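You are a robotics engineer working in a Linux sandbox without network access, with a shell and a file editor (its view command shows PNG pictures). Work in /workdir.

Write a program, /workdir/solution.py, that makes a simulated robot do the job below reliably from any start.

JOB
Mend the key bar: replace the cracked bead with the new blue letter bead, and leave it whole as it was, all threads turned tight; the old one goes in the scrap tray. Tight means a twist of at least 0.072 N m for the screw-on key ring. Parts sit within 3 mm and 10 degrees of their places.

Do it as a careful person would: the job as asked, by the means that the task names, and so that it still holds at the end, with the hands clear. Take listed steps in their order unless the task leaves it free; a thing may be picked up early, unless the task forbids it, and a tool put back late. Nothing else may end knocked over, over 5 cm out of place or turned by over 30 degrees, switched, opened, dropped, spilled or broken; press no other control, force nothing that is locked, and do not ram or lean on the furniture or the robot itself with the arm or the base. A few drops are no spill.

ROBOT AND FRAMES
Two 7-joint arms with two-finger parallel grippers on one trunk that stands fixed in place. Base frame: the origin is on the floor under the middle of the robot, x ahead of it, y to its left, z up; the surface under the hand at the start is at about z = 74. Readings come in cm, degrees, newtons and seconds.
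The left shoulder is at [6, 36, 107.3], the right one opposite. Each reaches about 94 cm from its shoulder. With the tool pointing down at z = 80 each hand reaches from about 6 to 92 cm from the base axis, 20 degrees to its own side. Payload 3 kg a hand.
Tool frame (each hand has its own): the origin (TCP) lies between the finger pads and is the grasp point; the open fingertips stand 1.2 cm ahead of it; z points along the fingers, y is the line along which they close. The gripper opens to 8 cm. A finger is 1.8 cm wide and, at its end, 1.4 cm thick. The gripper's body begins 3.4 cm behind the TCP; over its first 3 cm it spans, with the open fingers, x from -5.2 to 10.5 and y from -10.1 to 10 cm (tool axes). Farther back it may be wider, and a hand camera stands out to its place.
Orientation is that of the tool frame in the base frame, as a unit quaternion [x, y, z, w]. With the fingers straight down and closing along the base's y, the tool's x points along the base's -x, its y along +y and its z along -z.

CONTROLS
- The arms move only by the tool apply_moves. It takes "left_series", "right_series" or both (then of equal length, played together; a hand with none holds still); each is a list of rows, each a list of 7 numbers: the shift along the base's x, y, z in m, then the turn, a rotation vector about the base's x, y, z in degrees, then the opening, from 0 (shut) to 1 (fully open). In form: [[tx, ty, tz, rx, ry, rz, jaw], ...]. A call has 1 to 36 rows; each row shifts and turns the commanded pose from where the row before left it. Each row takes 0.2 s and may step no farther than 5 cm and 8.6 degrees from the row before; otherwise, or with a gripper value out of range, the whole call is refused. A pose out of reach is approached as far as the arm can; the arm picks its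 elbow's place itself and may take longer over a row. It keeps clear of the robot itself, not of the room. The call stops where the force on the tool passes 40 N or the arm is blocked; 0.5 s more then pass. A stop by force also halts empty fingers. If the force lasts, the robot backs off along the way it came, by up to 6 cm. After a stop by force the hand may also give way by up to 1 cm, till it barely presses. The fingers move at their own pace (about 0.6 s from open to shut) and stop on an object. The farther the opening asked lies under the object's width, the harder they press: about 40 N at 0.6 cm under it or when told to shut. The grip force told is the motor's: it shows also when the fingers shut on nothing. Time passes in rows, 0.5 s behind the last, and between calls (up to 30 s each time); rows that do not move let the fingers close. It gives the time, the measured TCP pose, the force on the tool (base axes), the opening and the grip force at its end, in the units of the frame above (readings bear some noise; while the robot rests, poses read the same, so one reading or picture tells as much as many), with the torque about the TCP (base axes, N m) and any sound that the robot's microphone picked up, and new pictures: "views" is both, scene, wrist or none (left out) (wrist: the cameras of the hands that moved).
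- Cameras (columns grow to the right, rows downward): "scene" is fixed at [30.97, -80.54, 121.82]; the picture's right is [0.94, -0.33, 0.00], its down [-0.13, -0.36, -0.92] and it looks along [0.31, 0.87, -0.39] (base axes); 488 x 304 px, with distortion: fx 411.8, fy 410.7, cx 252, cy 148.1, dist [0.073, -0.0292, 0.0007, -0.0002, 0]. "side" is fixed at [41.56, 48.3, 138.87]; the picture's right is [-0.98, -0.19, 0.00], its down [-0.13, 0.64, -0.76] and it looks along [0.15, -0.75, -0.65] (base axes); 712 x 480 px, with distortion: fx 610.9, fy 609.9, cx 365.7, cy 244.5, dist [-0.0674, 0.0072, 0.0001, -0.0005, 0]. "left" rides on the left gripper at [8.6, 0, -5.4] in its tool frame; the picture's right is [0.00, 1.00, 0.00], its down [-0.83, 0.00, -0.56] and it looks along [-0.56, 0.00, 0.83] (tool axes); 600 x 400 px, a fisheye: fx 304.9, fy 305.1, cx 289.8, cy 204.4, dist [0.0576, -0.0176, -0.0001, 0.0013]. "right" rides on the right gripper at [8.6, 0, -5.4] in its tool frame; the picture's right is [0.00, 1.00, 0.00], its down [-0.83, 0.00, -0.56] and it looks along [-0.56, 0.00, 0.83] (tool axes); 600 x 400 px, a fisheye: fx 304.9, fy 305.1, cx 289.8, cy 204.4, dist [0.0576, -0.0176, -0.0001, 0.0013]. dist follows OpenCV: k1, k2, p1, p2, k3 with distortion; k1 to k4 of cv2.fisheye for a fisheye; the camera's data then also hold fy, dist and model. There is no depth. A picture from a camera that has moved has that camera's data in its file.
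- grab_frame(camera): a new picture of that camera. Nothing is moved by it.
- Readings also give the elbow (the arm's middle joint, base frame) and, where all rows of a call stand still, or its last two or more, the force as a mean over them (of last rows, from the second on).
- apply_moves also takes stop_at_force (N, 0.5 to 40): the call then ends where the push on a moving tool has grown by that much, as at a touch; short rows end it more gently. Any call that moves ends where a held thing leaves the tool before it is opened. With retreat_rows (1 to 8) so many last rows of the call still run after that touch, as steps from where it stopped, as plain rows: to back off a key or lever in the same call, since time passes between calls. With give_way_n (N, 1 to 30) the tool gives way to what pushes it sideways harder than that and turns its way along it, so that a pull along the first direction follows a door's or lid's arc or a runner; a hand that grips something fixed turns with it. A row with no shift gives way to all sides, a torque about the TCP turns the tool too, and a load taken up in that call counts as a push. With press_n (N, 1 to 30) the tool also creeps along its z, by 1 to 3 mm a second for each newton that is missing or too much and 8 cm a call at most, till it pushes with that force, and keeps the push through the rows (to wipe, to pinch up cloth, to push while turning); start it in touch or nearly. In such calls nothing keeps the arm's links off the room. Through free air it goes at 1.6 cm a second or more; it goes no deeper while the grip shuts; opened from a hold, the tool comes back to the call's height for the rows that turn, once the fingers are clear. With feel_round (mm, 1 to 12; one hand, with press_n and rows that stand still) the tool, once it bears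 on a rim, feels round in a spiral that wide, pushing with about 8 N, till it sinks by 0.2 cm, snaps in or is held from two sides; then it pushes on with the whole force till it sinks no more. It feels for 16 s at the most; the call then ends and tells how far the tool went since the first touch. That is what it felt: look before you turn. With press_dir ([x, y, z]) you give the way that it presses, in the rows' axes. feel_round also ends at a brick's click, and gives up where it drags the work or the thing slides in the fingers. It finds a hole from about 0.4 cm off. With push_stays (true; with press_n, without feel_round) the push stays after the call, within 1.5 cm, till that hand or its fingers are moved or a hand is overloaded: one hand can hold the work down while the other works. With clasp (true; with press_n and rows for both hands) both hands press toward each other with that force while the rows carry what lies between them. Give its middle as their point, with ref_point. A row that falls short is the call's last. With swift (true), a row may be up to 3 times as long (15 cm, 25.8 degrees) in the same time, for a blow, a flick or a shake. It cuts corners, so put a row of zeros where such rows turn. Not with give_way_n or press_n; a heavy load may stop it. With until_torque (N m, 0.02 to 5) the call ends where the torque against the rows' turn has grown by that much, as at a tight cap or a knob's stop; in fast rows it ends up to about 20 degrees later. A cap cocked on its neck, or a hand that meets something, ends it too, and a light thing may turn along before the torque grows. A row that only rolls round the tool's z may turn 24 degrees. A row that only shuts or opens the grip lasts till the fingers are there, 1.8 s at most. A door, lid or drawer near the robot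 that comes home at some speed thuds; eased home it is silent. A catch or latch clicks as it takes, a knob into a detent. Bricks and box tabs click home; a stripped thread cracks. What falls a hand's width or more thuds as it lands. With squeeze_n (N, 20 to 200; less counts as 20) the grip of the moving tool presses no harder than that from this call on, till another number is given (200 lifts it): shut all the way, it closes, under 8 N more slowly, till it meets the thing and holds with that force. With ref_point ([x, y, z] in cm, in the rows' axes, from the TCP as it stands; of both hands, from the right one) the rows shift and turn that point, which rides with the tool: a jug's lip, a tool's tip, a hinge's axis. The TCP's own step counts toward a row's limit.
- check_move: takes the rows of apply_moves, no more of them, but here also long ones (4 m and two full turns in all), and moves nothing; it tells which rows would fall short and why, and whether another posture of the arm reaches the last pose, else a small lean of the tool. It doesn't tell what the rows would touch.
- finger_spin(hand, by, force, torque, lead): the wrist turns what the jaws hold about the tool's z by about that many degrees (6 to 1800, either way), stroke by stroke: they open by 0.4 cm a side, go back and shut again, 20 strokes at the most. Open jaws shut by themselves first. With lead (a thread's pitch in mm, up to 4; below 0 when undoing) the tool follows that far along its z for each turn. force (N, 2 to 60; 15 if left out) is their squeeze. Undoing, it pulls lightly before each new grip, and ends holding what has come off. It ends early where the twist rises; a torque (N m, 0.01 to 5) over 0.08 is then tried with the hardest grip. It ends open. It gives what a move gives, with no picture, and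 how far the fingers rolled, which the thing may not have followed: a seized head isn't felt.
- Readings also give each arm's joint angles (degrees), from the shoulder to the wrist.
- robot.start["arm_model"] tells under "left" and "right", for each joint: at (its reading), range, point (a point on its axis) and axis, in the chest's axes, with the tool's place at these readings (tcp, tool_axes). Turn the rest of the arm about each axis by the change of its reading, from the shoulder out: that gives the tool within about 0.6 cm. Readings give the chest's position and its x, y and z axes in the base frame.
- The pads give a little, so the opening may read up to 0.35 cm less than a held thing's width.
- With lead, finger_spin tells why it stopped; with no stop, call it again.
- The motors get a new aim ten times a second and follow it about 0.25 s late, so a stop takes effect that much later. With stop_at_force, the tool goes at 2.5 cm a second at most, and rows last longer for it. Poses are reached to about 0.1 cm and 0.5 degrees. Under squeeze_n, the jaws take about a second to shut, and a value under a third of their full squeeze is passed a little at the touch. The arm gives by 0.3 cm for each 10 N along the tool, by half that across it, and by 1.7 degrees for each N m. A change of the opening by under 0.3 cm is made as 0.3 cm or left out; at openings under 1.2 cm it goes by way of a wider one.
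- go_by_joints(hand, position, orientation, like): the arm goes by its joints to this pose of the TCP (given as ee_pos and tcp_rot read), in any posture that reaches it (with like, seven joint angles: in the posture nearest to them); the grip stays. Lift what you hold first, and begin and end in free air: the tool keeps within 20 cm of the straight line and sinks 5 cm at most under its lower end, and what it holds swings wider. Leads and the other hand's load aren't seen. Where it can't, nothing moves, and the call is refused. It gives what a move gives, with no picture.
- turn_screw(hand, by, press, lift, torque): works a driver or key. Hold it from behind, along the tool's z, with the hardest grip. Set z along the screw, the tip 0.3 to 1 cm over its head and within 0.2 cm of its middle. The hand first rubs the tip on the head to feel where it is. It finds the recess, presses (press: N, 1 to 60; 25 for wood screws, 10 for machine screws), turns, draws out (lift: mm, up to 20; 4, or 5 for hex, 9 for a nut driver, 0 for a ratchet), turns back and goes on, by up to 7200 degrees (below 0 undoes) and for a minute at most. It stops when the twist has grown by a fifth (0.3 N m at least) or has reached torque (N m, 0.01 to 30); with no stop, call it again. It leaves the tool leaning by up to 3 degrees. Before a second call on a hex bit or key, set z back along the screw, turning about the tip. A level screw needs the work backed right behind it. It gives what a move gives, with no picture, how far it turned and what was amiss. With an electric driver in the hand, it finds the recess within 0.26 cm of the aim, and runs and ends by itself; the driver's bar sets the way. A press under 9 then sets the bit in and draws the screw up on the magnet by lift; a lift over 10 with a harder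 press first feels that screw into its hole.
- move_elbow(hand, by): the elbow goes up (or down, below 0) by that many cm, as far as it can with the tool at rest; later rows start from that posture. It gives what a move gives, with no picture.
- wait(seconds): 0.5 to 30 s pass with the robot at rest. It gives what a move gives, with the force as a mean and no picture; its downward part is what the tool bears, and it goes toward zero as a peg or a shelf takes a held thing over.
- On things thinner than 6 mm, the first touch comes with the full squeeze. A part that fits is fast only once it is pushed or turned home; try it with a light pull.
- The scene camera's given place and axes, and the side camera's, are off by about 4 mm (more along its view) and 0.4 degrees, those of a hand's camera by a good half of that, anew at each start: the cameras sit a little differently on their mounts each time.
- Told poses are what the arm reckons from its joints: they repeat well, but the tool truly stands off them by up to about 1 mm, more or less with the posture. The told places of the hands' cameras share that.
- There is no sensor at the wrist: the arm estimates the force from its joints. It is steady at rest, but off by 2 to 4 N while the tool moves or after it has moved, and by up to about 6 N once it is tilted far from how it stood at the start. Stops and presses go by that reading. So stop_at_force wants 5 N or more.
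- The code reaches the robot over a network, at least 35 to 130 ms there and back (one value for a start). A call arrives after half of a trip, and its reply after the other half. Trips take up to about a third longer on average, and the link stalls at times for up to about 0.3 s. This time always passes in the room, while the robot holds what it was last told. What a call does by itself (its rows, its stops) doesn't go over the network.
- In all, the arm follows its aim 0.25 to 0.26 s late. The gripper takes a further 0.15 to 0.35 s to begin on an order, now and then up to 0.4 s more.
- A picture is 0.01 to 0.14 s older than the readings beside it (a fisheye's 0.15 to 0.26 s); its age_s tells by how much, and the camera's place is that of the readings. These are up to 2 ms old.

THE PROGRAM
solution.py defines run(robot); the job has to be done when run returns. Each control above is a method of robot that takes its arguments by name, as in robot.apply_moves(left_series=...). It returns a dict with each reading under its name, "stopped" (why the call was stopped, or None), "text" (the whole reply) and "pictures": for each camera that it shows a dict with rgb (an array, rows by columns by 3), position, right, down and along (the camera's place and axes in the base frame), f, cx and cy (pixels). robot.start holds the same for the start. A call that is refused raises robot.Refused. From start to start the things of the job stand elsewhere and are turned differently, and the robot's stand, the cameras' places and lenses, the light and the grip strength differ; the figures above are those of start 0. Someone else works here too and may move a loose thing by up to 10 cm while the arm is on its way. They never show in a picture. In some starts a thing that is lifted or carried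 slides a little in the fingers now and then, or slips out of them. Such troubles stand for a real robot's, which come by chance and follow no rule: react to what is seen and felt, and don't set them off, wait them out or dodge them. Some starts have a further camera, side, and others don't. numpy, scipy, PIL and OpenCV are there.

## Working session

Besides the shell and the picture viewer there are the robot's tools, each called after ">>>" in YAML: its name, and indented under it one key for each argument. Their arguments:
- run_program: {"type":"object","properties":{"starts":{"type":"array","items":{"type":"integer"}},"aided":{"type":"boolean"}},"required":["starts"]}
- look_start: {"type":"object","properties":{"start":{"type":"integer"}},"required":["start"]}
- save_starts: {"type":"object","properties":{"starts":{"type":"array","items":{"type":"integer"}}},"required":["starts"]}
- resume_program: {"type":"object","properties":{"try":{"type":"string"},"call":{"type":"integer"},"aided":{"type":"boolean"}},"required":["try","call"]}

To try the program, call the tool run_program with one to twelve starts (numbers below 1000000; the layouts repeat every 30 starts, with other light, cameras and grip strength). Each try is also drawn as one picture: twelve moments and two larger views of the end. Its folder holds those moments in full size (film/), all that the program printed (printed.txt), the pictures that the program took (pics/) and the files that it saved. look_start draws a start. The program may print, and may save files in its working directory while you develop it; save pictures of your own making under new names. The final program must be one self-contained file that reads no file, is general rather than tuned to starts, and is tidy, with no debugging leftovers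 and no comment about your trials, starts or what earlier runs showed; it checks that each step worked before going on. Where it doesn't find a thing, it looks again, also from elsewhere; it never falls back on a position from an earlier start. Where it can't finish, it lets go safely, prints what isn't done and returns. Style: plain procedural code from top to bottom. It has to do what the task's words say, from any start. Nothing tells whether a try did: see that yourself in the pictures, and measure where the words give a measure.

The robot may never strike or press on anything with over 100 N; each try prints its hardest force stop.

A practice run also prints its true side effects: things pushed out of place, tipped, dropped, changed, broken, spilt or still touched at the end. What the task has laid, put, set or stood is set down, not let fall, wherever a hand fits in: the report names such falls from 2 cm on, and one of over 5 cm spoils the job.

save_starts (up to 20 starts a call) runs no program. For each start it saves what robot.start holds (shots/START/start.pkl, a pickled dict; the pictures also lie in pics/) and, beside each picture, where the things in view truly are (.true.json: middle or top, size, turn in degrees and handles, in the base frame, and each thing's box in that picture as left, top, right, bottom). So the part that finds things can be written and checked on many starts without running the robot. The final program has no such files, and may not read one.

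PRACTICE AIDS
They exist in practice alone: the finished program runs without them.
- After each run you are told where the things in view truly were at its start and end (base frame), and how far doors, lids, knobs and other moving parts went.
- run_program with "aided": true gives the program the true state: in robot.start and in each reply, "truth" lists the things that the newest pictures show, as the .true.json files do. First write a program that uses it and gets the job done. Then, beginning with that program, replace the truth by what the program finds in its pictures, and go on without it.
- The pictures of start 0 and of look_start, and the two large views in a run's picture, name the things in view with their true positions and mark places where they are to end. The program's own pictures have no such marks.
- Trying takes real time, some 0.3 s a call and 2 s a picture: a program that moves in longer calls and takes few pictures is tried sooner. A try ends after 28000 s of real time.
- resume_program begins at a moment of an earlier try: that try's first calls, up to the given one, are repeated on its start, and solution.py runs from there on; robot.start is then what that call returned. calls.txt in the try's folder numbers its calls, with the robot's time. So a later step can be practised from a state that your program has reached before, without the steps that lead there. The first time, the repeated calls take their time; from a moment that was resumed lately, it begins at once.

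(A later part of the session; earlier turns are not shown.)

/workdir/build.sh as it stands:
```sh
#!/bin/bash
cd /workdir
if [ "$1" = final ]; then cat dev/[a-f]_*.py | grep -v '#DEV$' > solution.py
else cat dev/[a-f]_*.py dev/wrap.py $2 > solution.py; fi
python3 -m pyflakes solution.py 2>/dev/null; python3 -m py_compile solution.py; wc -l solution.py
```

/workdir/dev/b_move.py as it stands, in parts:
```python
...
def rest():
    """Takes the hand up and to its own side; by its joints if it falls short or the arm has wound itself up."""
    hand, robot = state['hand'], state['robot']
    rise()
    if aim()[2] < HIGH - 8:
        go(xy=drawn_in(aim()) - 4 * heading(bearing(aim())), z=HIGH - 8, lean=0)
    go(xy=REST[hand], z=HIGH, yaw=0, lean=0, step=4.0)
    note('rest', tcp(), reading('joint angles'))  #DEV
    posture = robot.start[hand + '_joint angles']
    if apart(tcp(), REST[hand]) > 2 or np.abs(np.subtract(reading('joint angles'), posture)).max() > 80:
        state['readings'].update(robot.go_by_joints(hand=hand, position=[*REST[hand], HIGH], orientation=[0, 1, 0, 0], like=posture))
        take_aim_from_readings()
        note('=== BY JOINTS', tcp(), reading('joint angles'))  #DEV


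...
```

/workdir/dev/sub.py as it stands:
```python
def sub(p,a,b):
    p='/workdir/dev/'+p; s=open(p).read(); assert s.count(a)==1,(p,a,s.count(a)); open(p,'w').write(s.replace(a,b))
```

```bash
cd /workdir && cat dev/e_parts.py
```

```text
# ---------------------------------------------------------------- loose parts

def over(xy):
    """The place nearest to xy over which the upright hand can turn freely."""
    place = np.array(xy[:2], float)
    for _ in range(60):
        if within_reach((*place, OVER_RING, 0, 0)) and before_card(place) > 8:
            break
        place -= heading(bearing(place))
    return place


def viewing_yaw(xy, change=0):
    """A yaw for looking round over this place; next to the bar, one that keeps the bar out of the way."""
    middle, yaw = middle_yaw(xy), max(0, easy_yaw(), key=lambda end: abs(end - aim()[3]))
    if apart(xy, state['rod']) < 7.5:
        yaw = nearest(yaw_of(state['rod'] - xy[:2]), 360, middle)
        yaw += math.copysign(45, yaw - middle)
    return np.clip(yaw + change, middle - 130, middle + 130)


def cleared(pics, kind):
    return [without_rim(pic) for pic in pics] if kind == 'ring' else pics


def candidates(pics, kind, near):
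    """Sightings of a loose part that aren't something else, the nearest first."""
    others = state['others'] + [pose for other, pose in state['loose'].items() if other != kind and 'ring' not in (kind, other)]
    places = [place for place in sightings(pics, kind, TABLE + 1.3)
              if before_card(place) > -0.5 and apart(place, state['rod']) < 48
              and all(apart(place, other) > 1.2 for other in others)]
    return sorted(places, key=lambda place: apart(place, near))[:3]


def recognise(pics, kind, guess):
    """Notes the pose of a loose part seen near the guess. Gives its shape and the direction of its top, or None."""
    shapes, margins = sorted({kind, FALLEN.get(kind, kind)}), (2.0, 0.8, 0.25) if kind in FALLEN else (0.9, 0.25)
    misfit, pose, shape = min(((*fit(pics, shape, guess, margins), shape) for shape in shapes), key=lambda found: found[0])
    if misfit > 4.5 or not TABLE - 1 < pose[2] < TABLE + 3.5:
        return None
    top = top_of_cube(pics, kind, pose) if kind in ('new', 'red') else faces(pose)[shape != kind]
    felt = np.mean([is_board(*hsv(sample(pic, prism(pose[:2] + circle(24, 1.9), BOARD, BOARD)[None]))) for pic in pics])
    floor = max(BOARD if 2 * felt - 1 + (pose[2] - TABLE - 0.4) / 0.45 > 0 else TABLE, fixtures(pose))
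    if apart(pose, state['rod']) > 6 and floor != TRAY_RIM or abs(pose[2] - floor) < 0.5:
        pose[2] = floor
    state['loose'][kind] = np.array([*pose[:2], max(pose[2], TABLE), pose[3]])
    return shape, top


def locate(kind):
    """Looks for a loose part where it was last, then all over. Gives the pictures that show it, its shape and its top."""
    places = [state['loose'][kind][:2]]
    for change in (0, 0, 45, -45):
        for place in places:
            pics = look_round(over(place), OVER_RING, viewing_yaw(place, change))
            clear = cleared(pics, kind)
            for spot in candidates(clear, kind, place):
                found = recognise(clear, kind, (*spot, TABLE + 0.4, state['loose'][kind][3]))
                if found:
                    return pics, *found
        state['views'] = survey(abs(change) / 5, change / 3)
        places = candidates(cleared(state['views'], kind), kind, state['loose'][kind]) or [state['loose'][kind][:2]]
    raise RuntimeError(f'the {NAME[kind]} is not to be found')


def look_closely(kind, shape, yaw):
    """Recognises a part anew from as low as the hand may turn."""
    pose = state['loose'][kind]
    z = max(pose[2] + SHAPE[shape][:, 2].max() + 4.2, *(lowest((*pose[:2], 0, any_yaw, 0)) for any_yaw in range(0, 360, 15)))
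    go(gap=OPEN[shape])
    return recognise(cleared(look_round(pose[:2], z, yaw), kind), kind, pose)


def take(kind, pose, gap):
    """Comes down to this pose and shuts the jaws. Tells whether they have something."""
    state['stood'].discard(kind)
    go(gap=gap)
    if travel(pose[:2], LOW, *pose[3:]) and lower(pose[2] + 2.0):
        settle(pose[:2])
        if lower(pose[2], step=0.3) or tcp()[2] < pose[2] + 0.45:
            go(gap=0)
            note('gripped', kind, reading('finger_gap'), reading('grip_force'), round(tcp()[2] - pose[2], 2), held=kind)  #DEV
            state['held'] = kind
    return carries(kind)


def set_down(kind, pose, gap):
    """Takes the held part to this pose, lowers it till it stands and lets go. Tells whether that worked."""
    if travel(pose[:2], LOW, *pose[3:]) and lower(pose[2] + 1.0):
        lower(pose[2] - 0.15, step=0.1)
    note('setting', kind, round(tcp()[2] - pose[2], 2), reading('wrist_force'), held=kind)  #DEV
    if not carries(kind) or tcp()[2] > pose[2] + (1.2 if holds(kind) else 3.0):
        rise()
        return False
    if holds(kind) and pose[4] == 0:
        state['stood'].add(kind)
    go(z=tcp()[2])
    go(gap=gap)
    if not abs(pose[4]) < 30: note('released', kind, held=kind)  #DEV
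    let_lie(kind)
    return True


def park(kind, height=None, lean=0.0, turn=0.0):
    """Puts the held part on a free spot, the TCP at this height over the table. Tells whether it got there.

    Failing that, the part is left on whatever lies under the hand."""
    z = TABLE + (height or GRIP_HEIGHT[kind])
    for attempt in range(4):
        if not carries(kind):
            return False
        spots, wanted = free_spots()[15 * attempt::30][:10], aim()[3] + turn
        options = [(rank / 2 + abs(yaw - nearest(wanted, 360, yaw)) / 60, np.array([*spot, z, yaw, lean]), reading('finger_gap') + 1.5)
                   for rank, spot in enumerate(spots) for yaw in yaws_like(wanted, 30)]
        choice = choose(ground_plan(state['views'], state['rod'], kind), options, 40) if options else None
        if choice and set_down(kind, *choice):
            return True
    if carries(kind):
        lower(z, step=0.3)
        go(gap=reading('finger_gap') + 1.5)
        let_lie(kind)
    return False


def stand_up(kind, shape, top, ground, tried):
    """Tips a part that lies the wrong way up over onto a free spot. Tells whether there was room to try."""
    options = [(*option, last) for first, last, shift in TIPPING[shape]
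               for option in grips(shape, state['loose'][kind], (first,), shifts=(shift,))
               for way in ([top] if kind in ('ring', 'red') else [top, -top])
               if np.sign(first - last) * heading(option[1][3]) @ way[:2] - way[2] > 0.9]
    choice = choose(ground, options, 7, tried)
    if choice is None:
        return False
    pose, gap, hold, last = choice
    tried.append(pose)
    if take(kind, pose, gap):
        height = pose_for(UP * (HOOP_MIDDLE + 0.1 if kind == 'ring' else 0.9), 0, last, hold)[2]
        park(kind, height, last)
    return True


def bring_out(kind, shape, top, ground, tried):
    """Moves a part from an awkward place to a free spot, its top toward the robot if it lies on its side.

    Tells whether it did; a hand that finds no way to it makes room for the other."""
    part, skews = state['loose'][kind], {'toppled': (25, 50), 'on edge': (30, 60, 90), 'star': (12, 24), 'ring': (15, 30, 60, 90)}.get(shape, (10, 20, 30))
    leans, shifts = (-28, -20, -10, 0, 10, 17, 23, 29, 35, 41, 47), (-0.5, 0, 0.5)
    left_may_be_better = 'left' not in state['lens'] and part[1] > -15 and apart(part, state['rod']) > 8
    choice = choose(ground, grips(shape, part, leans, (0, *skews, *np.negative(skews)), shifts), 12 if left_may_be_better else 30, tried)
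    if choice is None and not left_may_be_better:
        options = [option for rake in (-1, 1) for option in grips(shape, part, range(-27, 34, 3), range(-40, 45, 5), shifts, rake)]
        choice = choose(ground, options, 60, tried)
    if choice is None:
        use(other_hand())
        return False
    pose, gap, _ = choice
    tried.append(pose)
    return take(kind, pose, gap) and park(kind, pose[2] - part[2], pose[4], 0 if top[2] else 180 - yaw_of(top))


def fetch(kind, hand='right'):
    """Takes a loose part with this hand so that it stands upright and centred between the jaws."""
    tried = []
    use(hand)
    for _ in range(20):
        pics, shape, top = locate(kind)
        part, plain = state['loose'][kind], None
        ground = ground_plan(pics, part, kind)
        if state['hand'] == hand and apart(over(part), part) < 0.5:
            if shape == kind and apart(part, state['rod']) > 7.5:
                plain = choose(ground, grips(kind, part), 2.5)
            found = look_closely(kind, shape, plain[0][3] if plain else viewing_yaw(part))
            if found is None:
                continue
            shape, top = found
            if top[2] < 1 and stand_up(kind, shape, top, ground, tried):
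                continue
        if plain is None or top[2] < 1:
            if bring_out(kind, shape, top, ground, tried):
                use(hand)
            continue
        pose = min((option[1] for option in grips(kind, state['loose'][kind])), key=lambda pose: abs(pose[3] - aim()[3]))
        if take(kind, pose, plain[1]) and holds(kind):
            return
        state['held'] = None
        go(gap=plain[1])
    raise RuntimeError(f'the {NAME[kind]} could not be picked up')


def glimpse_tray():
    travel(over(state['tray']), max(aim()[2], LOW + 4), 0)
    return find_tray([look()], state['tray'], 14)


def look_for_tray():
    """Makes sure where the tray is: looks where it was last, then all over."""
    tray = glimpse_tray()
    if tray is not None and apart(tray, state['tray']) < 2 and abs(heading(tray[3]) @ heading(state['tray'][3])) > 0.95:
        return
    for shift in (0, 14, -14):
        state['views'] = survey(0, shift)
        tray = find_tray(state['views'], state['rod'] + (0, 3), 32)
        if tray is not None:
            state['tray'] = tray
            return
    raise RuntimeError('the scrap tray is not to be found')


def lay_in_tray():
    """Lays the held cracked bead in the tray, or else on the table for the other hand. Tells whether it wasn't lost."""
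    for _ in range(3):
        tray, options = glimpse_tray(), []
        tray = state['tray'] = state['tray'] if tray is None else tray
        if not carries('cracked'):
            return False
        for a, b, lean in itertools.product((0, -1, 1, -2, 2, -3, 3), (0, -1, 1, -2, 2), (0, -10, 10, -18, 20, -24, 28, -30, 36)):
            point = (*(tray[:2] + a * heading(tray[3]) + b * heading(tray[3] + 90)), TRAY_FLOOR + 0.7 * np.abs(heading(lean)).sum())
            options += [(math.hypot(a, b) / 2 + abs(lean) / 12 + abs(yaw - aim()[3]) / 200,
                         pose_for(point, yaw, lean, square_hold('cracked')), 2.1) for yaw in yaws_like(tray[3], 15)]
        choice = choose(ground_plan(state['views'], tray, 'cracked'), options, 30)
        if choice is None:
            break
        if set_down('cracked', *choice):
            return True
    if not park('cracked'):
        return False
    use(other_hand())
    return True


def see_to_scrap():
    """Makes sure that the cracked bead lies in the tray."""
    for _ in range(5):
        locate('cracked')
        look_for_tray()
        if beyond(state['loose']['cracked'], state['tray'], state['tray'][3], TRAY_HALF) < -0.4:
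            use('right')
            return
        fetch('cracked', state['hand'])
        lay_in_tray()
    raise RuntimeError('the cracked bead is not in the tray')
```

```bash
cd /workdir && cat dev/f_job.py; cat dig.py
```

```text
# ---------------------------------------------------------------- the bar

def find_things():
    """Finds the bar, the card behind it, the tray and the new bead, before anything is taken apart."""
    views = []
    for shift in (0, 14, -14):
        views += survey(0, shift)
        stars = sightings(views, 'star over red', SEAT['star'] + 0.4)
        rods = [ring for ring in sightings(views, 'ring', SEAT['ring'] + 1.3) if any(apart(ring, star) < 2.2 for star in stars)]
        if not rods:
            continue
        state.update(rod=rods[0], views=views)
        state['card'] = find_card(views)
        state['tray'] = find_tray(views, state['rod'] + (0, 3), 32)
        beads = [bead for bead in sightings(views, 'new', TABLE + 1.1) if before_card(bead) > -0.5 and apart(bead, rods[0]) < 48]
        note('things', rods, state['card'], beads, everything=1)  #DEV
        if beads and state['tray'] is not None:
            beads.sort(key=lambda bead: apart(bead, rods[0]) < 6)
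            state['loose']['new'] = np.array([*beads[0], TABLE, 90])
            state['others'] = [place for kind in ('ring', 'star', 'red') for place in sightings(views, kind, TABLE + 1.3)
                               if apart(place, beads[0]) > 2 and apart(place, rods[0]) > 6]
            return
    raise RuntimeError('the bar, the tray or the new bead is not to be seen')


def on_bar(kind):
    """The pose of this part if it is the top one on the bar, else None. Notes how it looked at first."""
    go(gap=OPEN[kind])
    pics = look_round(state['rod'], OVER_RING if kind == 'ring' else OVER_ROD, 90)
    guess = (*state['rod'], SEAT[kind], state['home'].get(kind, 90))
    misfit, pose = fit(pics, kind, guess, (0.9, 0.4, 0.2) if kind == 'ring' else (0.4, 0.15))
    if misfit > 4.5 or abs(pose[2] - SEAT[kind]) > 0.7:
        return None
    if kind == 'ring':
        state['rod'] = pose[:2]
        centre_on(pics, pose[2] + 0.3, pose[2] + 0.9, 1.45)
        state['stack'] = np.array([lower_cubes(pics), star_under(pics, pose)])
        state['home'].setdefault('stack', state['stack'])
        note('stack', state['stack'])  #DEV
    else:
        centre_on(pics, SEAT[kind] + 1.7, ROD_TOP - 0.1, 0.32)
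    if kind not in state['home']:
        state['home'][kind] = pose[3]
        if kind in CUBES:
            state['letter']['red' if kind == 'red' else 'new'] = learn_letter(pics, pose)
    return pose


def grip_on_bar(kind, yaw, z):
    """Comes down round the top part on the bar and shuts the jaws. Tells whether they hold it; if not they open."""
    xy = state['rod'] - square_hold(kind)[1] * heading(yaw + 90)
    go(xy=xy, yaw=yaw, gap=OPEN[kind])
    settle(xy)
    if lower(z):
        go(gap=0)
    note('gripped', kind, reading('finger_gap'), reading('grip_force'), tcp(), held=kind)  #DEV
    if not holds(kind):
        go(gap=OPEN[kind])
    return holds(kind)


def regrip_cap(z):
    """Shuts the jaws on the ring's cap, with the pads along the hoop; looks anew if need be. Tells whether they hold it."""
    go(gap=0)
    for _ in range(3):
        if holds('ring'):
            break
        ring = on_bar('ring')
        if ring is not None:
            grip_on_bar('ring', ring[3], z)
    return holds('ring')


def bar_follows():
    """Lifts the gripped ring a little, in two steps, and tells whether the beads rose with it. If so, sets the bar back.

    A bar that merely springs upright seems to rise a bit, so the second step is judged against the first."""
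    across, heights, start = np.arange(-0.55, 0.56, 0.05), np.arange(SEAT['new'] - 2.5, SEAT['red'] + 0.2, 0.05), aim()[2]
    before, enough = side_view(look(), across, heights, 0.7)[0], 0.42
    for lift in (0.6, 1.2):
        go(z=start + lift, step=0.2)
        if not holds('ring'):
            return False
        pic = look()
        risen = min(np.arange(-0.1, lift + 0.3, 0.05), key=lambda up: np.abs(side_view(pic, across, heights + up, 0.7)[0] - before).mean())
        note('lift test', round(risen, 2), lift, reading('finger_gap'), held='ring')  #DEV
        if risen > enough:
            lower(start, step=0.2)
            return True
        enough = risen + 0.22
    return False


def unscrew_ring():
    """Undoes the gripped ring by half turns till it lifts off the bar or is lost."""
    for _ in range(20):
        state['undone'] = min(state['undone'] + (180 - aim()[3]) / 360 * PITCH, THREAD_START - SEAT['ring'])
        go(yaw=180)
        if state['undone'] > 0.7 * (THREAD_START - SEAT['ring']) and not bar_follows():
            note('off after', _ * 180)  #DEV
            return
        go(gap=OPEN['ring'])
        go(z=SEAT['ring'] + GRIP_HEIGHT['ring'] + state['undone'])
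        go(yaw=0)
        if not regrip_cap(aim()[2]):
            return
    raise RuntimeError('the key ring does not come off')


def take_off(kind):
    """Takes the top part off the bar and puts it down: the cracked bead in the tray, any other on the table."""
    for _ in range(6):
        pose = on_bar(kind)
        if pose is None and kind in state['loose']:
            locate(kind)
            return
        if pose is None or not grip_on_bar(kind, pose[3], SEAT[kind] + GRIP_HEIGHT[kind] + state['undone'] * (kind == 'ring')):
            continue
        state['loose'][kind], state['stack top'] = np.array([*state['rod'], TABLE, 90]), SEAT[kind]
        if kind == 'ring':
            unscrew_ring()
        if holds(kind):
            state['held'] = kind
            go(z=OVER_ROD, step=0.7)
            if lay_in_tray() if kind == 'cracked' else park(kind):
                return
    raise RuntimeError(f'the {NAME[kind]} could not be taken off the bar')


def aims_at_rod(kind, yaw):
    """Brings the held part over the rod, again and again a little aside; yields the part's offset in the jaws."""
    travel(state['rod'], LOW, yaw)
    aside, z = square_hold(kind)[1] + jaw_middle(), ROD_TOP + GRIP_HEIGHT[kind] + 1.0
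    for along, across in SEARCH:
        if not carries(kind) or not holds(kind):
            return
        target = state['rod'] + along * heading(yaw) + (across - aside) * heading(yaw + 90)
        go(z=max(aim()[2], z))
        go(xy=target, z=z, yaw=yaw)
        settle(target)
        note('aim', kind, along, across, tcp(), held=kind)  #DEV
        yield aside


def straighten(kind):
    """Tells whether the bead sits on the bar, and turns it back if it is twisted."""
    for attempt in range(3):
        pose = on_bar(kind)
        if pose is None:
            return False
        if abs(pose[3] - state['home'][kind]) < 4.5 and pose[2] < SEAT[kind] + 0.35:
            break
        if attempt < 2 and grip_on_bar(kind, pose[3], pose[2] + GRIP_HEIGHT[kind]):
            go(z=aim()[2] + 0.2)
            go(yaw=state['home'][kind])
            lower(SEAT[kind] + GRIP_HEIGHT[kind], step=0.15)
    return True


def thread_bead(kind):
    """Puts a bead on the rod, down on the one below and turned as it was."""
    entry, seat = ROD_TOP + GRIP_HEIGHT[kind], SEAT[kind] + GRIP_HEIGHT[kind]
    for _ in range(6):
        fetch(kind)
        for _ in aims_at_rod(kind, state['home'][kind]):
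            lower(entry - 0.6, step=0.15)
            note('entry', round(tcp()[2] - entry, 2), reading('wrist_force'), held=kind)  #DEV
            if tcp()[2] < entry - 0.45 and carries(kind):
                if lower(seat + 0.7):
                    lower(seat, step=0.15)
                note('seat', round(tcp()[2] - seat, 2), reading('wrist_force'), held=kind)  #DEV
                let_lie(kind)
                break
        if carries(kind):
            park(kind)
        elif apart(state['loose'][kind], state['rod']) < 5 and straighten(kind):
            del state['loose'][kind]
            state['stack top'] = SEAT[kind] + 1.4
            return
    raise RuntimeError(f'the {NAME[kind]} could not be threaded')


def start_thread():
    """Sets the held ring on the rod and turns it with a light push. Tells whether the thread has caught."""
    first = nearest(state['home']['ring'] + TIGHTENING_TURN, 180, 110)
    last = max(first - 180, bearing(state['rod']) - 95)
    for aside in aims_at_rod('ring', first):
        lower(THREAD_START + GRIP_HEIGHT['ring'] - 0.3, step=0.1)
        note('entry', round(tcp()[2] - ROD_TOP - GRIP_HEIGHT['ring'], 2), reading('wrist_force'), held='ring')  #DEV
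        go(z=tcp()[2] - 0.15)
        go(xy=aim()[:2] + aside * (heading(first + 90) - heading(last + 90)), z=aim()[2] - PITCH / 2, yaw=last)
        note('turned', round(tcp()[2] - ROD_TOP - GRIP_HEIGHT['ring'], 2), reading('wrist_force'), held='ring')  #DEV
        go(z=tcp()[2])
        if not holds('ring') or bar_follows() or not holds('ring'):
            state['held'] = None
            return True
    return False


def tighten_ring():
    """Screws the ring down by half turns till the twist has twice in a row reached its measure. Tells whether it did."""
    hand, firm, z = state['hand'], 0, SEAT['ring'] + GRIP_HEIGHT['ring'] + 0.1
    for _ in range(30):
        if aim()[3] < 25:
            go(gap=OPEN['ring'])
            go(xy=state['rod'], z=z, lean=0)
            go(yaw=aim()[3] + 180)
        if not regrip_cap(z):
            return False
        reply = state['robot'].finger_spin(hand=hand, by=max(min(aim()[3], 180), 6), force=30, torque=TIGHT, lead=10 * PITCH)
        state['readings'].update(reply)
        take_aim_from_readings()
        state['gap'][hand] = reading('finger_gap')
        note('spin', aim(), reply['stopped'], reply['text'].split('\n')[-3:], held='ring')  #DEV
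        firm = firm + 1 if 'twist' in (reply['stopped'] or '') else 0
        if firm == 2:
            return True
    return False


def ring_is_home():
    """Tells whether the tight ring sits down on the beads. If it stopped short of its old heading, turns it on to that."""
    for tries_left in (2, 1, 0):
        ring = on_bar('ring')
        if ring is None or ring[2] > SEAT['ring'] + 0.3:
            return False
        short = (ring[3] - state['home']['ring'] + SOCKET_PLAY) % 180
        if not tries_left or not 5 < short < 55:
            return True
        if grip_on_bar('ring', ring[3], SEAT['ring'] + GRIP_HEIGHT['ring'] + 0.1):
            go(yaw=ring[3] - short - 2)
            note('turned on', round(short), held='ring')  #DEV


def screw_ring_on():
    for _ in range(5):
        fetch('ring')
        if start_thread() and tighten_ring() and ring_is_home():
            del state['loose']['ring']
            return
        if not park('ring'):
            take_off('ring')
    raise RuntimeError('the key ring does not turn tight')


def pinch(kind, z, yaws):
    """Grips the beads at height z from the side, at the first of these yaws, and turns them to each of the others.

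    Tells whether they lay flat on the pads."""
    def beside(yaw, back=0.0):
        return pose_for(np.array([*(state['rod'] - back * heading(yaw)), z]), yaw, -60, square_hold(kind) - 0.35 * UP)

    for turns in (np.array(yaws), np.array(yaws) - PERIOD[kind]):
        outside, way = beside(turns[0], 4), [beside(yaw) for yaw in turns]
        if all(within_reach(pose) and arm_agrees(pose) for pose in (beside(min(turns)), beside(max(turns)), outside)):
            go(xy=outside[:2], yaw=outside[3], lean=outside[4], gap=4.5)
            if lower(outside[2], step=1.0) and not follow(way[:1], 1.0):
                go(gap=0)
                yaws_now('shut')  #DEV
                follow(way)
                yaws_now('step')  #DEV
            square = holds(kind)
            note('pinch', kind, *turns[[0, -1]], reading('finger_gap'))  #DEV
            go(gap=4.5)
            go(xy=beside(aim()[3], 4)[:2], step=1.0)
            rise()
            return square
    return False


def square_up():
    """The beads spin freely, and the ring may have jolted them: turns them back in line. Tells whether they are.

    The shutting jaws turn the two upper cubes alone, to where the lower ones stand. A slow turn takes those along,
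    and the bar within its play, so it goes to both ends of that play and then to the middle.
    The star takes all the others part of the way along, so it is turned too far."""
    middle, start = state['home']['stack'][0], state['stack'][0] - state['home']['stack'][0]
    for tries_left in (5, 4, 3, 2, 1, 0):
        square = pinch('red', SEAT['red'], middle + np.array([start, -SOCKET_PLAY, SOCKET_PLAY, 0]))
        if on_bar('ring') is None:
            return False
        cubes, star = state['stack'] - state['home']['stack']
        star, start = nearest(star, PERIOD['star'], 0), 1.3 * cubes
        if abs(cubes) < 5 and abs(star) < 6 or not tries_left:
            return square and max(abs(cubes), abs(star)) < 10
        if abs(cubes) < 5:
            start = -math.copysign(2.5 * SOCKET_PLAY, star)
            pinch('star', SEAT['star'] + 0.4, middle + np.array([star, 0.8 * start]))


# ---------------------------------------------------------------- the job

def begin(robot):
    start = robot.start
    state.update(robot=robot, readings=dict(start), aim={}, turn={}, gap={}, lens={}, shoulder={}, roll_range={},
                 loose={}, home={}, letter={}, stood=set(), held=None, undone=0.0)
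    state['stack top'] = ROD_TOP
    for hand in ('right', 'left'):
        arm = start['arm_model'][hand]
        state['hand'], state['gap'][hand] = hand, 8.0
        state['shoulder'][hand] = np.add(arm['point'][1], start['chest position'])
        state['roll_range'][hand] = arm['range'][6]
        take_aim_from_readings()


def mend(todo):
    """Does the steps in order and strikes each off the list when it is done."""
    rest()
    state['hand'] = 'right'
    find_things()
    for kind in ('ring', 'star', 'red', 'cracked'):
        take_off(kind)
    todo.pop(0)
    see_to_scrap()
    todo.pop(0)
    beads = ('new', 'red', 'star')
    state['home'].update(dict.fromkeys(beads, np.median([state['home'][kind] for kind in ('cracked', 'red', 'star')])))
    centre_on(look_round(state['rod'], OVER_ROD, 90), SEAT['new'] + 2.0, ROD_TOP - 0.1, 0.32)
    for kind in beads:
        thread_bead(kind)
        todo.pop(0)
    screw_ring_on()
    todo.pop(0)
    if square_up():
        todo.pop(0)


def let_go():
    """Puts down whatever is held and takes the hand away."""
    if state['held']:
        park(state['held'])
    go(gap=max(state['gap'][state['hand']], OPEN['ring']))
    rest()


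def run(robot):
    todo = ['take the cracked bead off', 'lay it in the scrap tray', 'thread the new bead', 'put the red bead back',
            'put the star bead back', 'screw the key ring on tight', 'turn the beads in line']
    begin(robot)
    try:
        mend(todo)
    except Exception as trouble:
        import traceback; note(traceback.format_exc())  #DEV
        print(f'Stopped: {trouble}.')
    try:
        let_go()
    except Exception as trouble:
        print(f'The hand is not clear: {trouble}.')
    print('Not done: ' + '; '.join(todo) + '.' if todo else 'The key bar is mended.')
import sys,re,glob,os,numpy as np
# digest of logs: N=14 python3 dig.py RUN [starts]
def nums(s): return np.array([float(x) for x in re.findall(r'-?\d+\.?\d*(?:e[-+]?\d+)?',s)])
ds=[f'runs/{sys.argv[1]}_start{s}' for s in sys.argv[2:]] or sorted(glob.glob(f'runs/{sys.argv[1]}_start*'),key=lambda d:int(d.split('start')[1]))
for d in ds:
    L=open(d+'/log.txt').read().split('\n'); out=[]; spins=0; ent=''
    for l in L:
        m=re.match(r'(\d+) #(\d+) (.*)',l)
        if not m: out.append(l[:150]) if l.strip() else 0; continue
        t,n,b=m.groups(); b=re.sub(r' +',' ',b); w=b.split()[0]; tag=f'[{t}s#{n}] '
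        if w=='STOP':
            if ('changed by' not in b and 'left the tool' not in b) or 'heard' in b: out.append(tag+re.sub(r'stopped in row \d+ |\(\w+ hand\): ','',b)[:130])
        elif w in('LOST','REFUSED','Traceback','SHORT','nochoice','==='): out.append(tag+b[:130])
        elif w=='fit':
            mis=float(b.split(']')[1].split()[0])
            e=nums(b.split('ERR')[1].split('tilt')[0]) if 'ERR' in b else np.zeros(4)
            tilt=int(b.split('tilt')[1]) if 'ERR' in b else 0
            k=b.split()[1]
            if k=='on': pass
            elif (k=='toppled')!=(tilt>45) and k in('ring','toppled'):
                if mis<3: out.append(tag+b[:120])
            elif mis>2.8 or abs(e[:2]).max()>.35 and k!='toppled' or abs(e[3])>7 and tilt<5 and k!='ring': out.append(tag+b[:120])
        elif w=='rod' and 'ERR' in b and abs(nums(b.split('ERR')[1])[:2]).max()>.19: out.append(tag+b[:100])
        elif w=='aim' and ' 0 0 ' not in b: out.append(tag+b[:110])
        elif w=='aim' and 'HELD' in b:
            h=nums(b.split('HELD')[1]); z=-1.62 if 'ring' in b else -1.45
            if abs(h[2]-z)>.17 or h[4]>2: out.append(tag+'SLID '+b[:12]+b.split('HELD')[1][:40])
        elif w=='choice':
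            c=nums(b)
            if c[1]>2.5 or abs(c[7])>0 and 0: out.append(tag+b[:100])
        elif w=='gripped' and not(1.25<float(b.split()[2])<1.5 or 2.15<float(b.split()[2])<2.35): out.append(tag+b[:120])
        elif w=='setting' and abs(float(b.split()[2]))>.25: out.append(tag+b[:110])
        elif w=='seat' and abs(float(b.split()[1]))>.25: out.append(tag+b[:110])
        elif w=='off': ent+=f' off{float(b.split()[2]):.0f}'
        elif w=='pinch': ent+=f' p{b.split()[1][0]}{float(b.split()[2]):.0f}/{b.split()[4]}'
        elif w=='spin':
            spins+=1
            if 'None' not in b[:60]: ent+=f' spin{spins}@{nums(b)[3]:.0f}'
        elif w=='right': ent+=' END '+' '.join(f"{a[:1]}{float(y):.0f}"+(f't{tl}' if tl not in('0','1') else '') for a,y,tl in re.findall(r"\('([\w\- ]+)', (-?[\d.]+), (\d+)",b))
        elif w=='END': ent+=f' {t}s'
    P=open(d+'/printed.txt').read().strip().split('\n')
    print(d[5:],ent,'|',' '.join(P[-2:])[:150]); [print('    ',o) for o in out[:int(os.environ.get('N',14))]]
```

```bash
cd /workdir && ls runs | tail -8; cat runs/061*/log.txt | cut -c1-220 | head -90; cat dev/x_rest.py
```

```text
058_start333
058_start336
058_start342
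058_start344
058_start345
059_start311
060_start311
061_start311
338 #3 rest [ 42.08  36.08 109.92] [-134.7, 45.3, 141.8, 146.3, -27.3, 74.1, 24.4]
343 #4 === BY JOINTS [ 42.01  36.04 110.  ] [-4.4, -35.2, 3.7, 147.8, 2.6, 67.3, -2.5]
359 #7 === left True [86.69 -0.46 86.84] [-217.7   41. ] [-1.4, 78.7, 47.7, 53.4, -54.5, 24.6, -177.3]
368 #10 rest [ 41.95  35.93 110.01] [-57.7, -53.8, 46.5, 145.1, 36.0, 80.5, -32.3]
379 #12 SHORT rm can: row 35 (row 35: joint 3, 6 at its end (1 is at the shoulder); short by 0.1 cm and 6.0 degrees) [60.18, 8.81, 82.4] [ 60.   9. 102.   0.   0.]
383 #13 SHORT rm can: row 6 (row 6: joint 3, 6 at its end (1 is at the shoulder); short by 0.1 cm and 7.0 degrees) [60.12, 8.9, 82.16] [  60.18    8.81   82.4  -203.01   42.99]
384 #14 SHORT rm can: row 1 (row 1: joint 3, 6 at its end (1 is at the shoulder); short by 2.2 cm and 0.0 degrees) [60.11, 8.89, 82.6] [  60.12    8.9    82.16 -202.85   17.39]
384 #15 SHORT rm can: row 1 (row 1: joint 3, 6 at its end (1 is at the shoulder); short by 2.7 cm and 2.0 degrees) [60.04, 8.91, 82.74] [  60.11    8.89   82.6  -202.85   17.28]
385 #16 SHORT rm can: row 2 (row 2: joint 5, 6 at its end (1 is at the shoulder); short by 0.8 cm and 4.0 degrees) [58.86, 10.57, 84.26] [  60.04    8.91   82.74 -202.85   17.39]
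385 #16 rest [58.86 10.57 84.26] [-139.2, -42.5, 160.0, 90.8, -163.6, -32.9, 3.9]
391 #17 === BY JOINTS [ 41.99  35.97 110.02] [-4.4, -35.3, 4.0, 147.9, 2.5, 67.2, -2.0]
404 #20 === left True [59.97  9.06 82.18] [-218.   47.] [-37.2, 56.4, 55.7, 118.6, -149.0, 18.0, -83.5]
414 #23 rest [ 41.95  36.05 110.01] [-133.6, 46.3, 141.1, 146.3, -28.2, 74.6, 25.2]
419 #24 === BY JOINTS [ 42.    36.04 109.98] [-4.4, -35.2, 3.9, 147.9, 2.4, 67.2, -2.2]
429 #26 === left True [55.93  1.94 82.23] [-200.   44.] [8.2, 32.5, 23.8, 119.9, -135.7, 21.4, -45.2]
438 #29 rest [ 41.99  36.01 110.05] [-43.8, -44.4, 36.8, 146.2, 26.0, 74.0, -23.3]
446 #31 === left True [84.04  7.97 82.28] [-50. -30.] [-15.2, 78.0, 54.5, 65.8, -52.7, 35.3, -16.2]
451 #34 rest [ 42.03  35.92 110.  ] [-124.0, 52.3, 134.8, 145.4, -35.0, 79.1, 31.5]
457 #35 === BY JOINTS [ 41.97  36.05 109.99] [-4.3, -35.2, 3.7, 147.8, 2.3, 67.4, -2.0]
464 #37 === left True [57.05  4.04 82.16] [-20. -38.] [79.2, 52.3, -57.4, 126.8, -49.6, -31.9, 83.2]
471 #40 rest [ 42.11  35.87 109.97] [5.4, -35.0, -4.6, 147.7, -2.7, 67.2, 2.6]
482 #42 === right True [60.65 -1.19 82.19] [210.  44.] [4.8, 39.8, 24.4, 107.9, -144.3, 11.6, -49.7]
492 #45 rest [ 42.02 -35.99 110.05] [-133.3, 46.2, 140.9, 146.1, -28.0, 74.8, 25.5]
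498 #46 === BY JOINTS [ 42.01 -35.98 110.04] [2.4, -35.1, -2.2, 147.7, -1.2, 67.4, 1.1]
511 #49 === right True [ 57.97 -18.02  82.24] [217.  47.] [-54.6, 58.4, 59.7, 126.7, -153.0, 16.1, -90.1]
521 #52 rest [ 42.03 -36.01 109.99] [-133.1, 46.4, 140.7, 146.3, -28.5, 74.6, 25.5]
526 #53 === BY JOINTS [ 42.02 -36.02 110.03] [2.3, -35.0, -2.2, 147.7, -1.2, 67.4, 1.2]
537 #55 === right True [ 83.93 -16.07  84.96] [185.  41.] [2.7, 53.8, 9.7, 82.0, -66.0, 8.6, -117.2]
545 #58 rest [ 41.97 -36.01 109.98] [-39.3, -43.0, 33.7, 147.0, 23.2, 71.9, -21.1]
551 #60 === right True [ 84.01 -15.99  82.68] [  0. -28.] [-6.7, 59.9, 28.1, 76.3, -59.5, 29.8, 50.7]
557 #63 rest [ 41.93 -35.97 109.98] [-40.4, -43.7, 34.4, 147.1, 24.2, 72.1, -22.1]
566 #65 === right True [ 51.88 -13.92  82.38] [180.  48.] [-83.8, -56.7, 118.2, 150.2, -11.9, -32.9, -106.0]
567 #66 SHORT arm can: row 1 (row 1: joint 6 at its end (1 is at the shoulder); short by 2.4 cm and 2.0 degrees) [51.88, -13.92, 82.37] [ 52.  -14.   82.2 180.   48. ]
574 #68 rest [ 41.93 -35.99 110.03] [-134.8, 45.7, 142.0, 146.4, -27.1, 74.2, 24.7]
580 #69 === BY JOINTS [ 42.   -36.02 110.04] [2.3, -35.2, -2.1, 147.8, -1.2, 67.2, 1.2]
589 #71 === right True [ 52.   -14.08  82.23] [180. -38.] [-31.3, 59.4, 60.3, 104.3, -31.2, 81.7, -135.3]
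597 #74 rest [ 42.04 -36.02 109.92] [-133.9, 45.7, 141.3, 146.2, -27.8, 74.5, 25.0]
603 #75 === BY JOINTS [ 42.02 -35.97 110.03] [2.1, -35.2, -1.9, 147.8, -1.1, 67.2, 1.0]
609 #77 === right True [ 51.99 -14.01  82.19] [ 0. 44.] [5.9, 40.5, 16.3, 100.1, 4.9, 82.2, 19.8]
614 #80 rest [ 41.93 -36.01 110.01] [-2.0, -35.2, 1.6, 147.8, 1.2, 67.5, -1.3]
614 #80 right [('bead b', -87.0, 0, 75.2), ('flower', -87.0, 0, 77.2), ('letter', -87.0, 0, 78.1), ('letter', -87.0, 0, 79.5), ('letter', -87.0, 0, 80.9)]
614 #80 scene [('bead b', -87.0, 0, 75.2), ('flower', -87.0, 0, 77.2), ('letter', -87.0, 0, 78.1), ('letter', -87.0, 0, 79.5), ('letter', -87.0, 0, 80.9)]
614 #80 END
def DEVRUN(robot):
    import pickle
    old = pickle.load(open('/workdir/shots/311/start.pkl', 'rb'))
    robot.start = {'arm_model': old['arm_model'], **robot.start}
    begin(robot); state['hand'] = 'left'; state['gap']['left'] = 3
    robot.start = {**robot.start, 'left_joint angles': old['left_joint angles'], 'right_joint angles': old['right_joint angles']}
    state['rod'] = np.array([73.5, -6.5]); state['card'] = state['rod'] + (16, 0), heading(0)
    rest()
    for hand, poses in (('left', [(86.7, -.4, -217.7, 41), (60, 9, -218, 47), (56, 2, -200, 44), (84, 8, -50, -30), (57, 4, -20, -38)]),
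                        ('right', [(60.6, -1.2, 210, 44), (58, -18, 217, 47), (84, -16, 185, 41), (84, -16, 0, -28), (52, -14, 180, 48), (52, -14, 180, -38), (52, -14, 0, 44)])):
        state['hand'] = hand
        for x, y, yaw, lean in poses:
            go(xy=drawn_in((x, y)), z=HIGH - 8)
            ok = travel((x, y), LOW + 2, yaw, lean); note('===', hand, ok, tcp(), aim()[3:], reading('joint angles'))
            rest()
```

```bash
cd /workdir && python3 - <<'E'
exec(open('/workdir/dev/sub.py').read())
sub('b_move.py', "posture)).max() > 80:", "posture)).max() > 50:")
E
grep -n "max() > 50" dev/b_move.py; ./build.sh dev; awk 'length > 125 {print FILENAME": "FNR": "length}' dev/[a-f]_*.py | head -40
```

```text
171:    if apart(tcp(), REST[hand]) > 2 or np.abs(np.subtract(reading('joint angles'), posture)).max() > 50:
1476 solution.py
dev/a_head.py: 83: 127
dev/a_head.py: 84: 126
dev/a_head.py: 92: 134
dev/b_move.py: 172: 133
dev/c_see.py: 297: 163
dev/d_plan.py: 37: 131
dev/d_plan.py: 54: 162
dev/e_parts.py: 28: 128
dev/e_parts.py: 82: 126
dev/e_parts.py: 113: 135
dev/e_parts.py: 146: 155
dev/e_parts.py: 149: 137
dev/e_parts.py: 151: 131
dev/e_parts.py: 216: 130
dev/e_parts.py: 217: 132
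dev/f_job.py: 9: 128
dev/f_job.py: 15: 129
dev/f_job.py: 85: 139
dev/f_job.py: 117: 127
```

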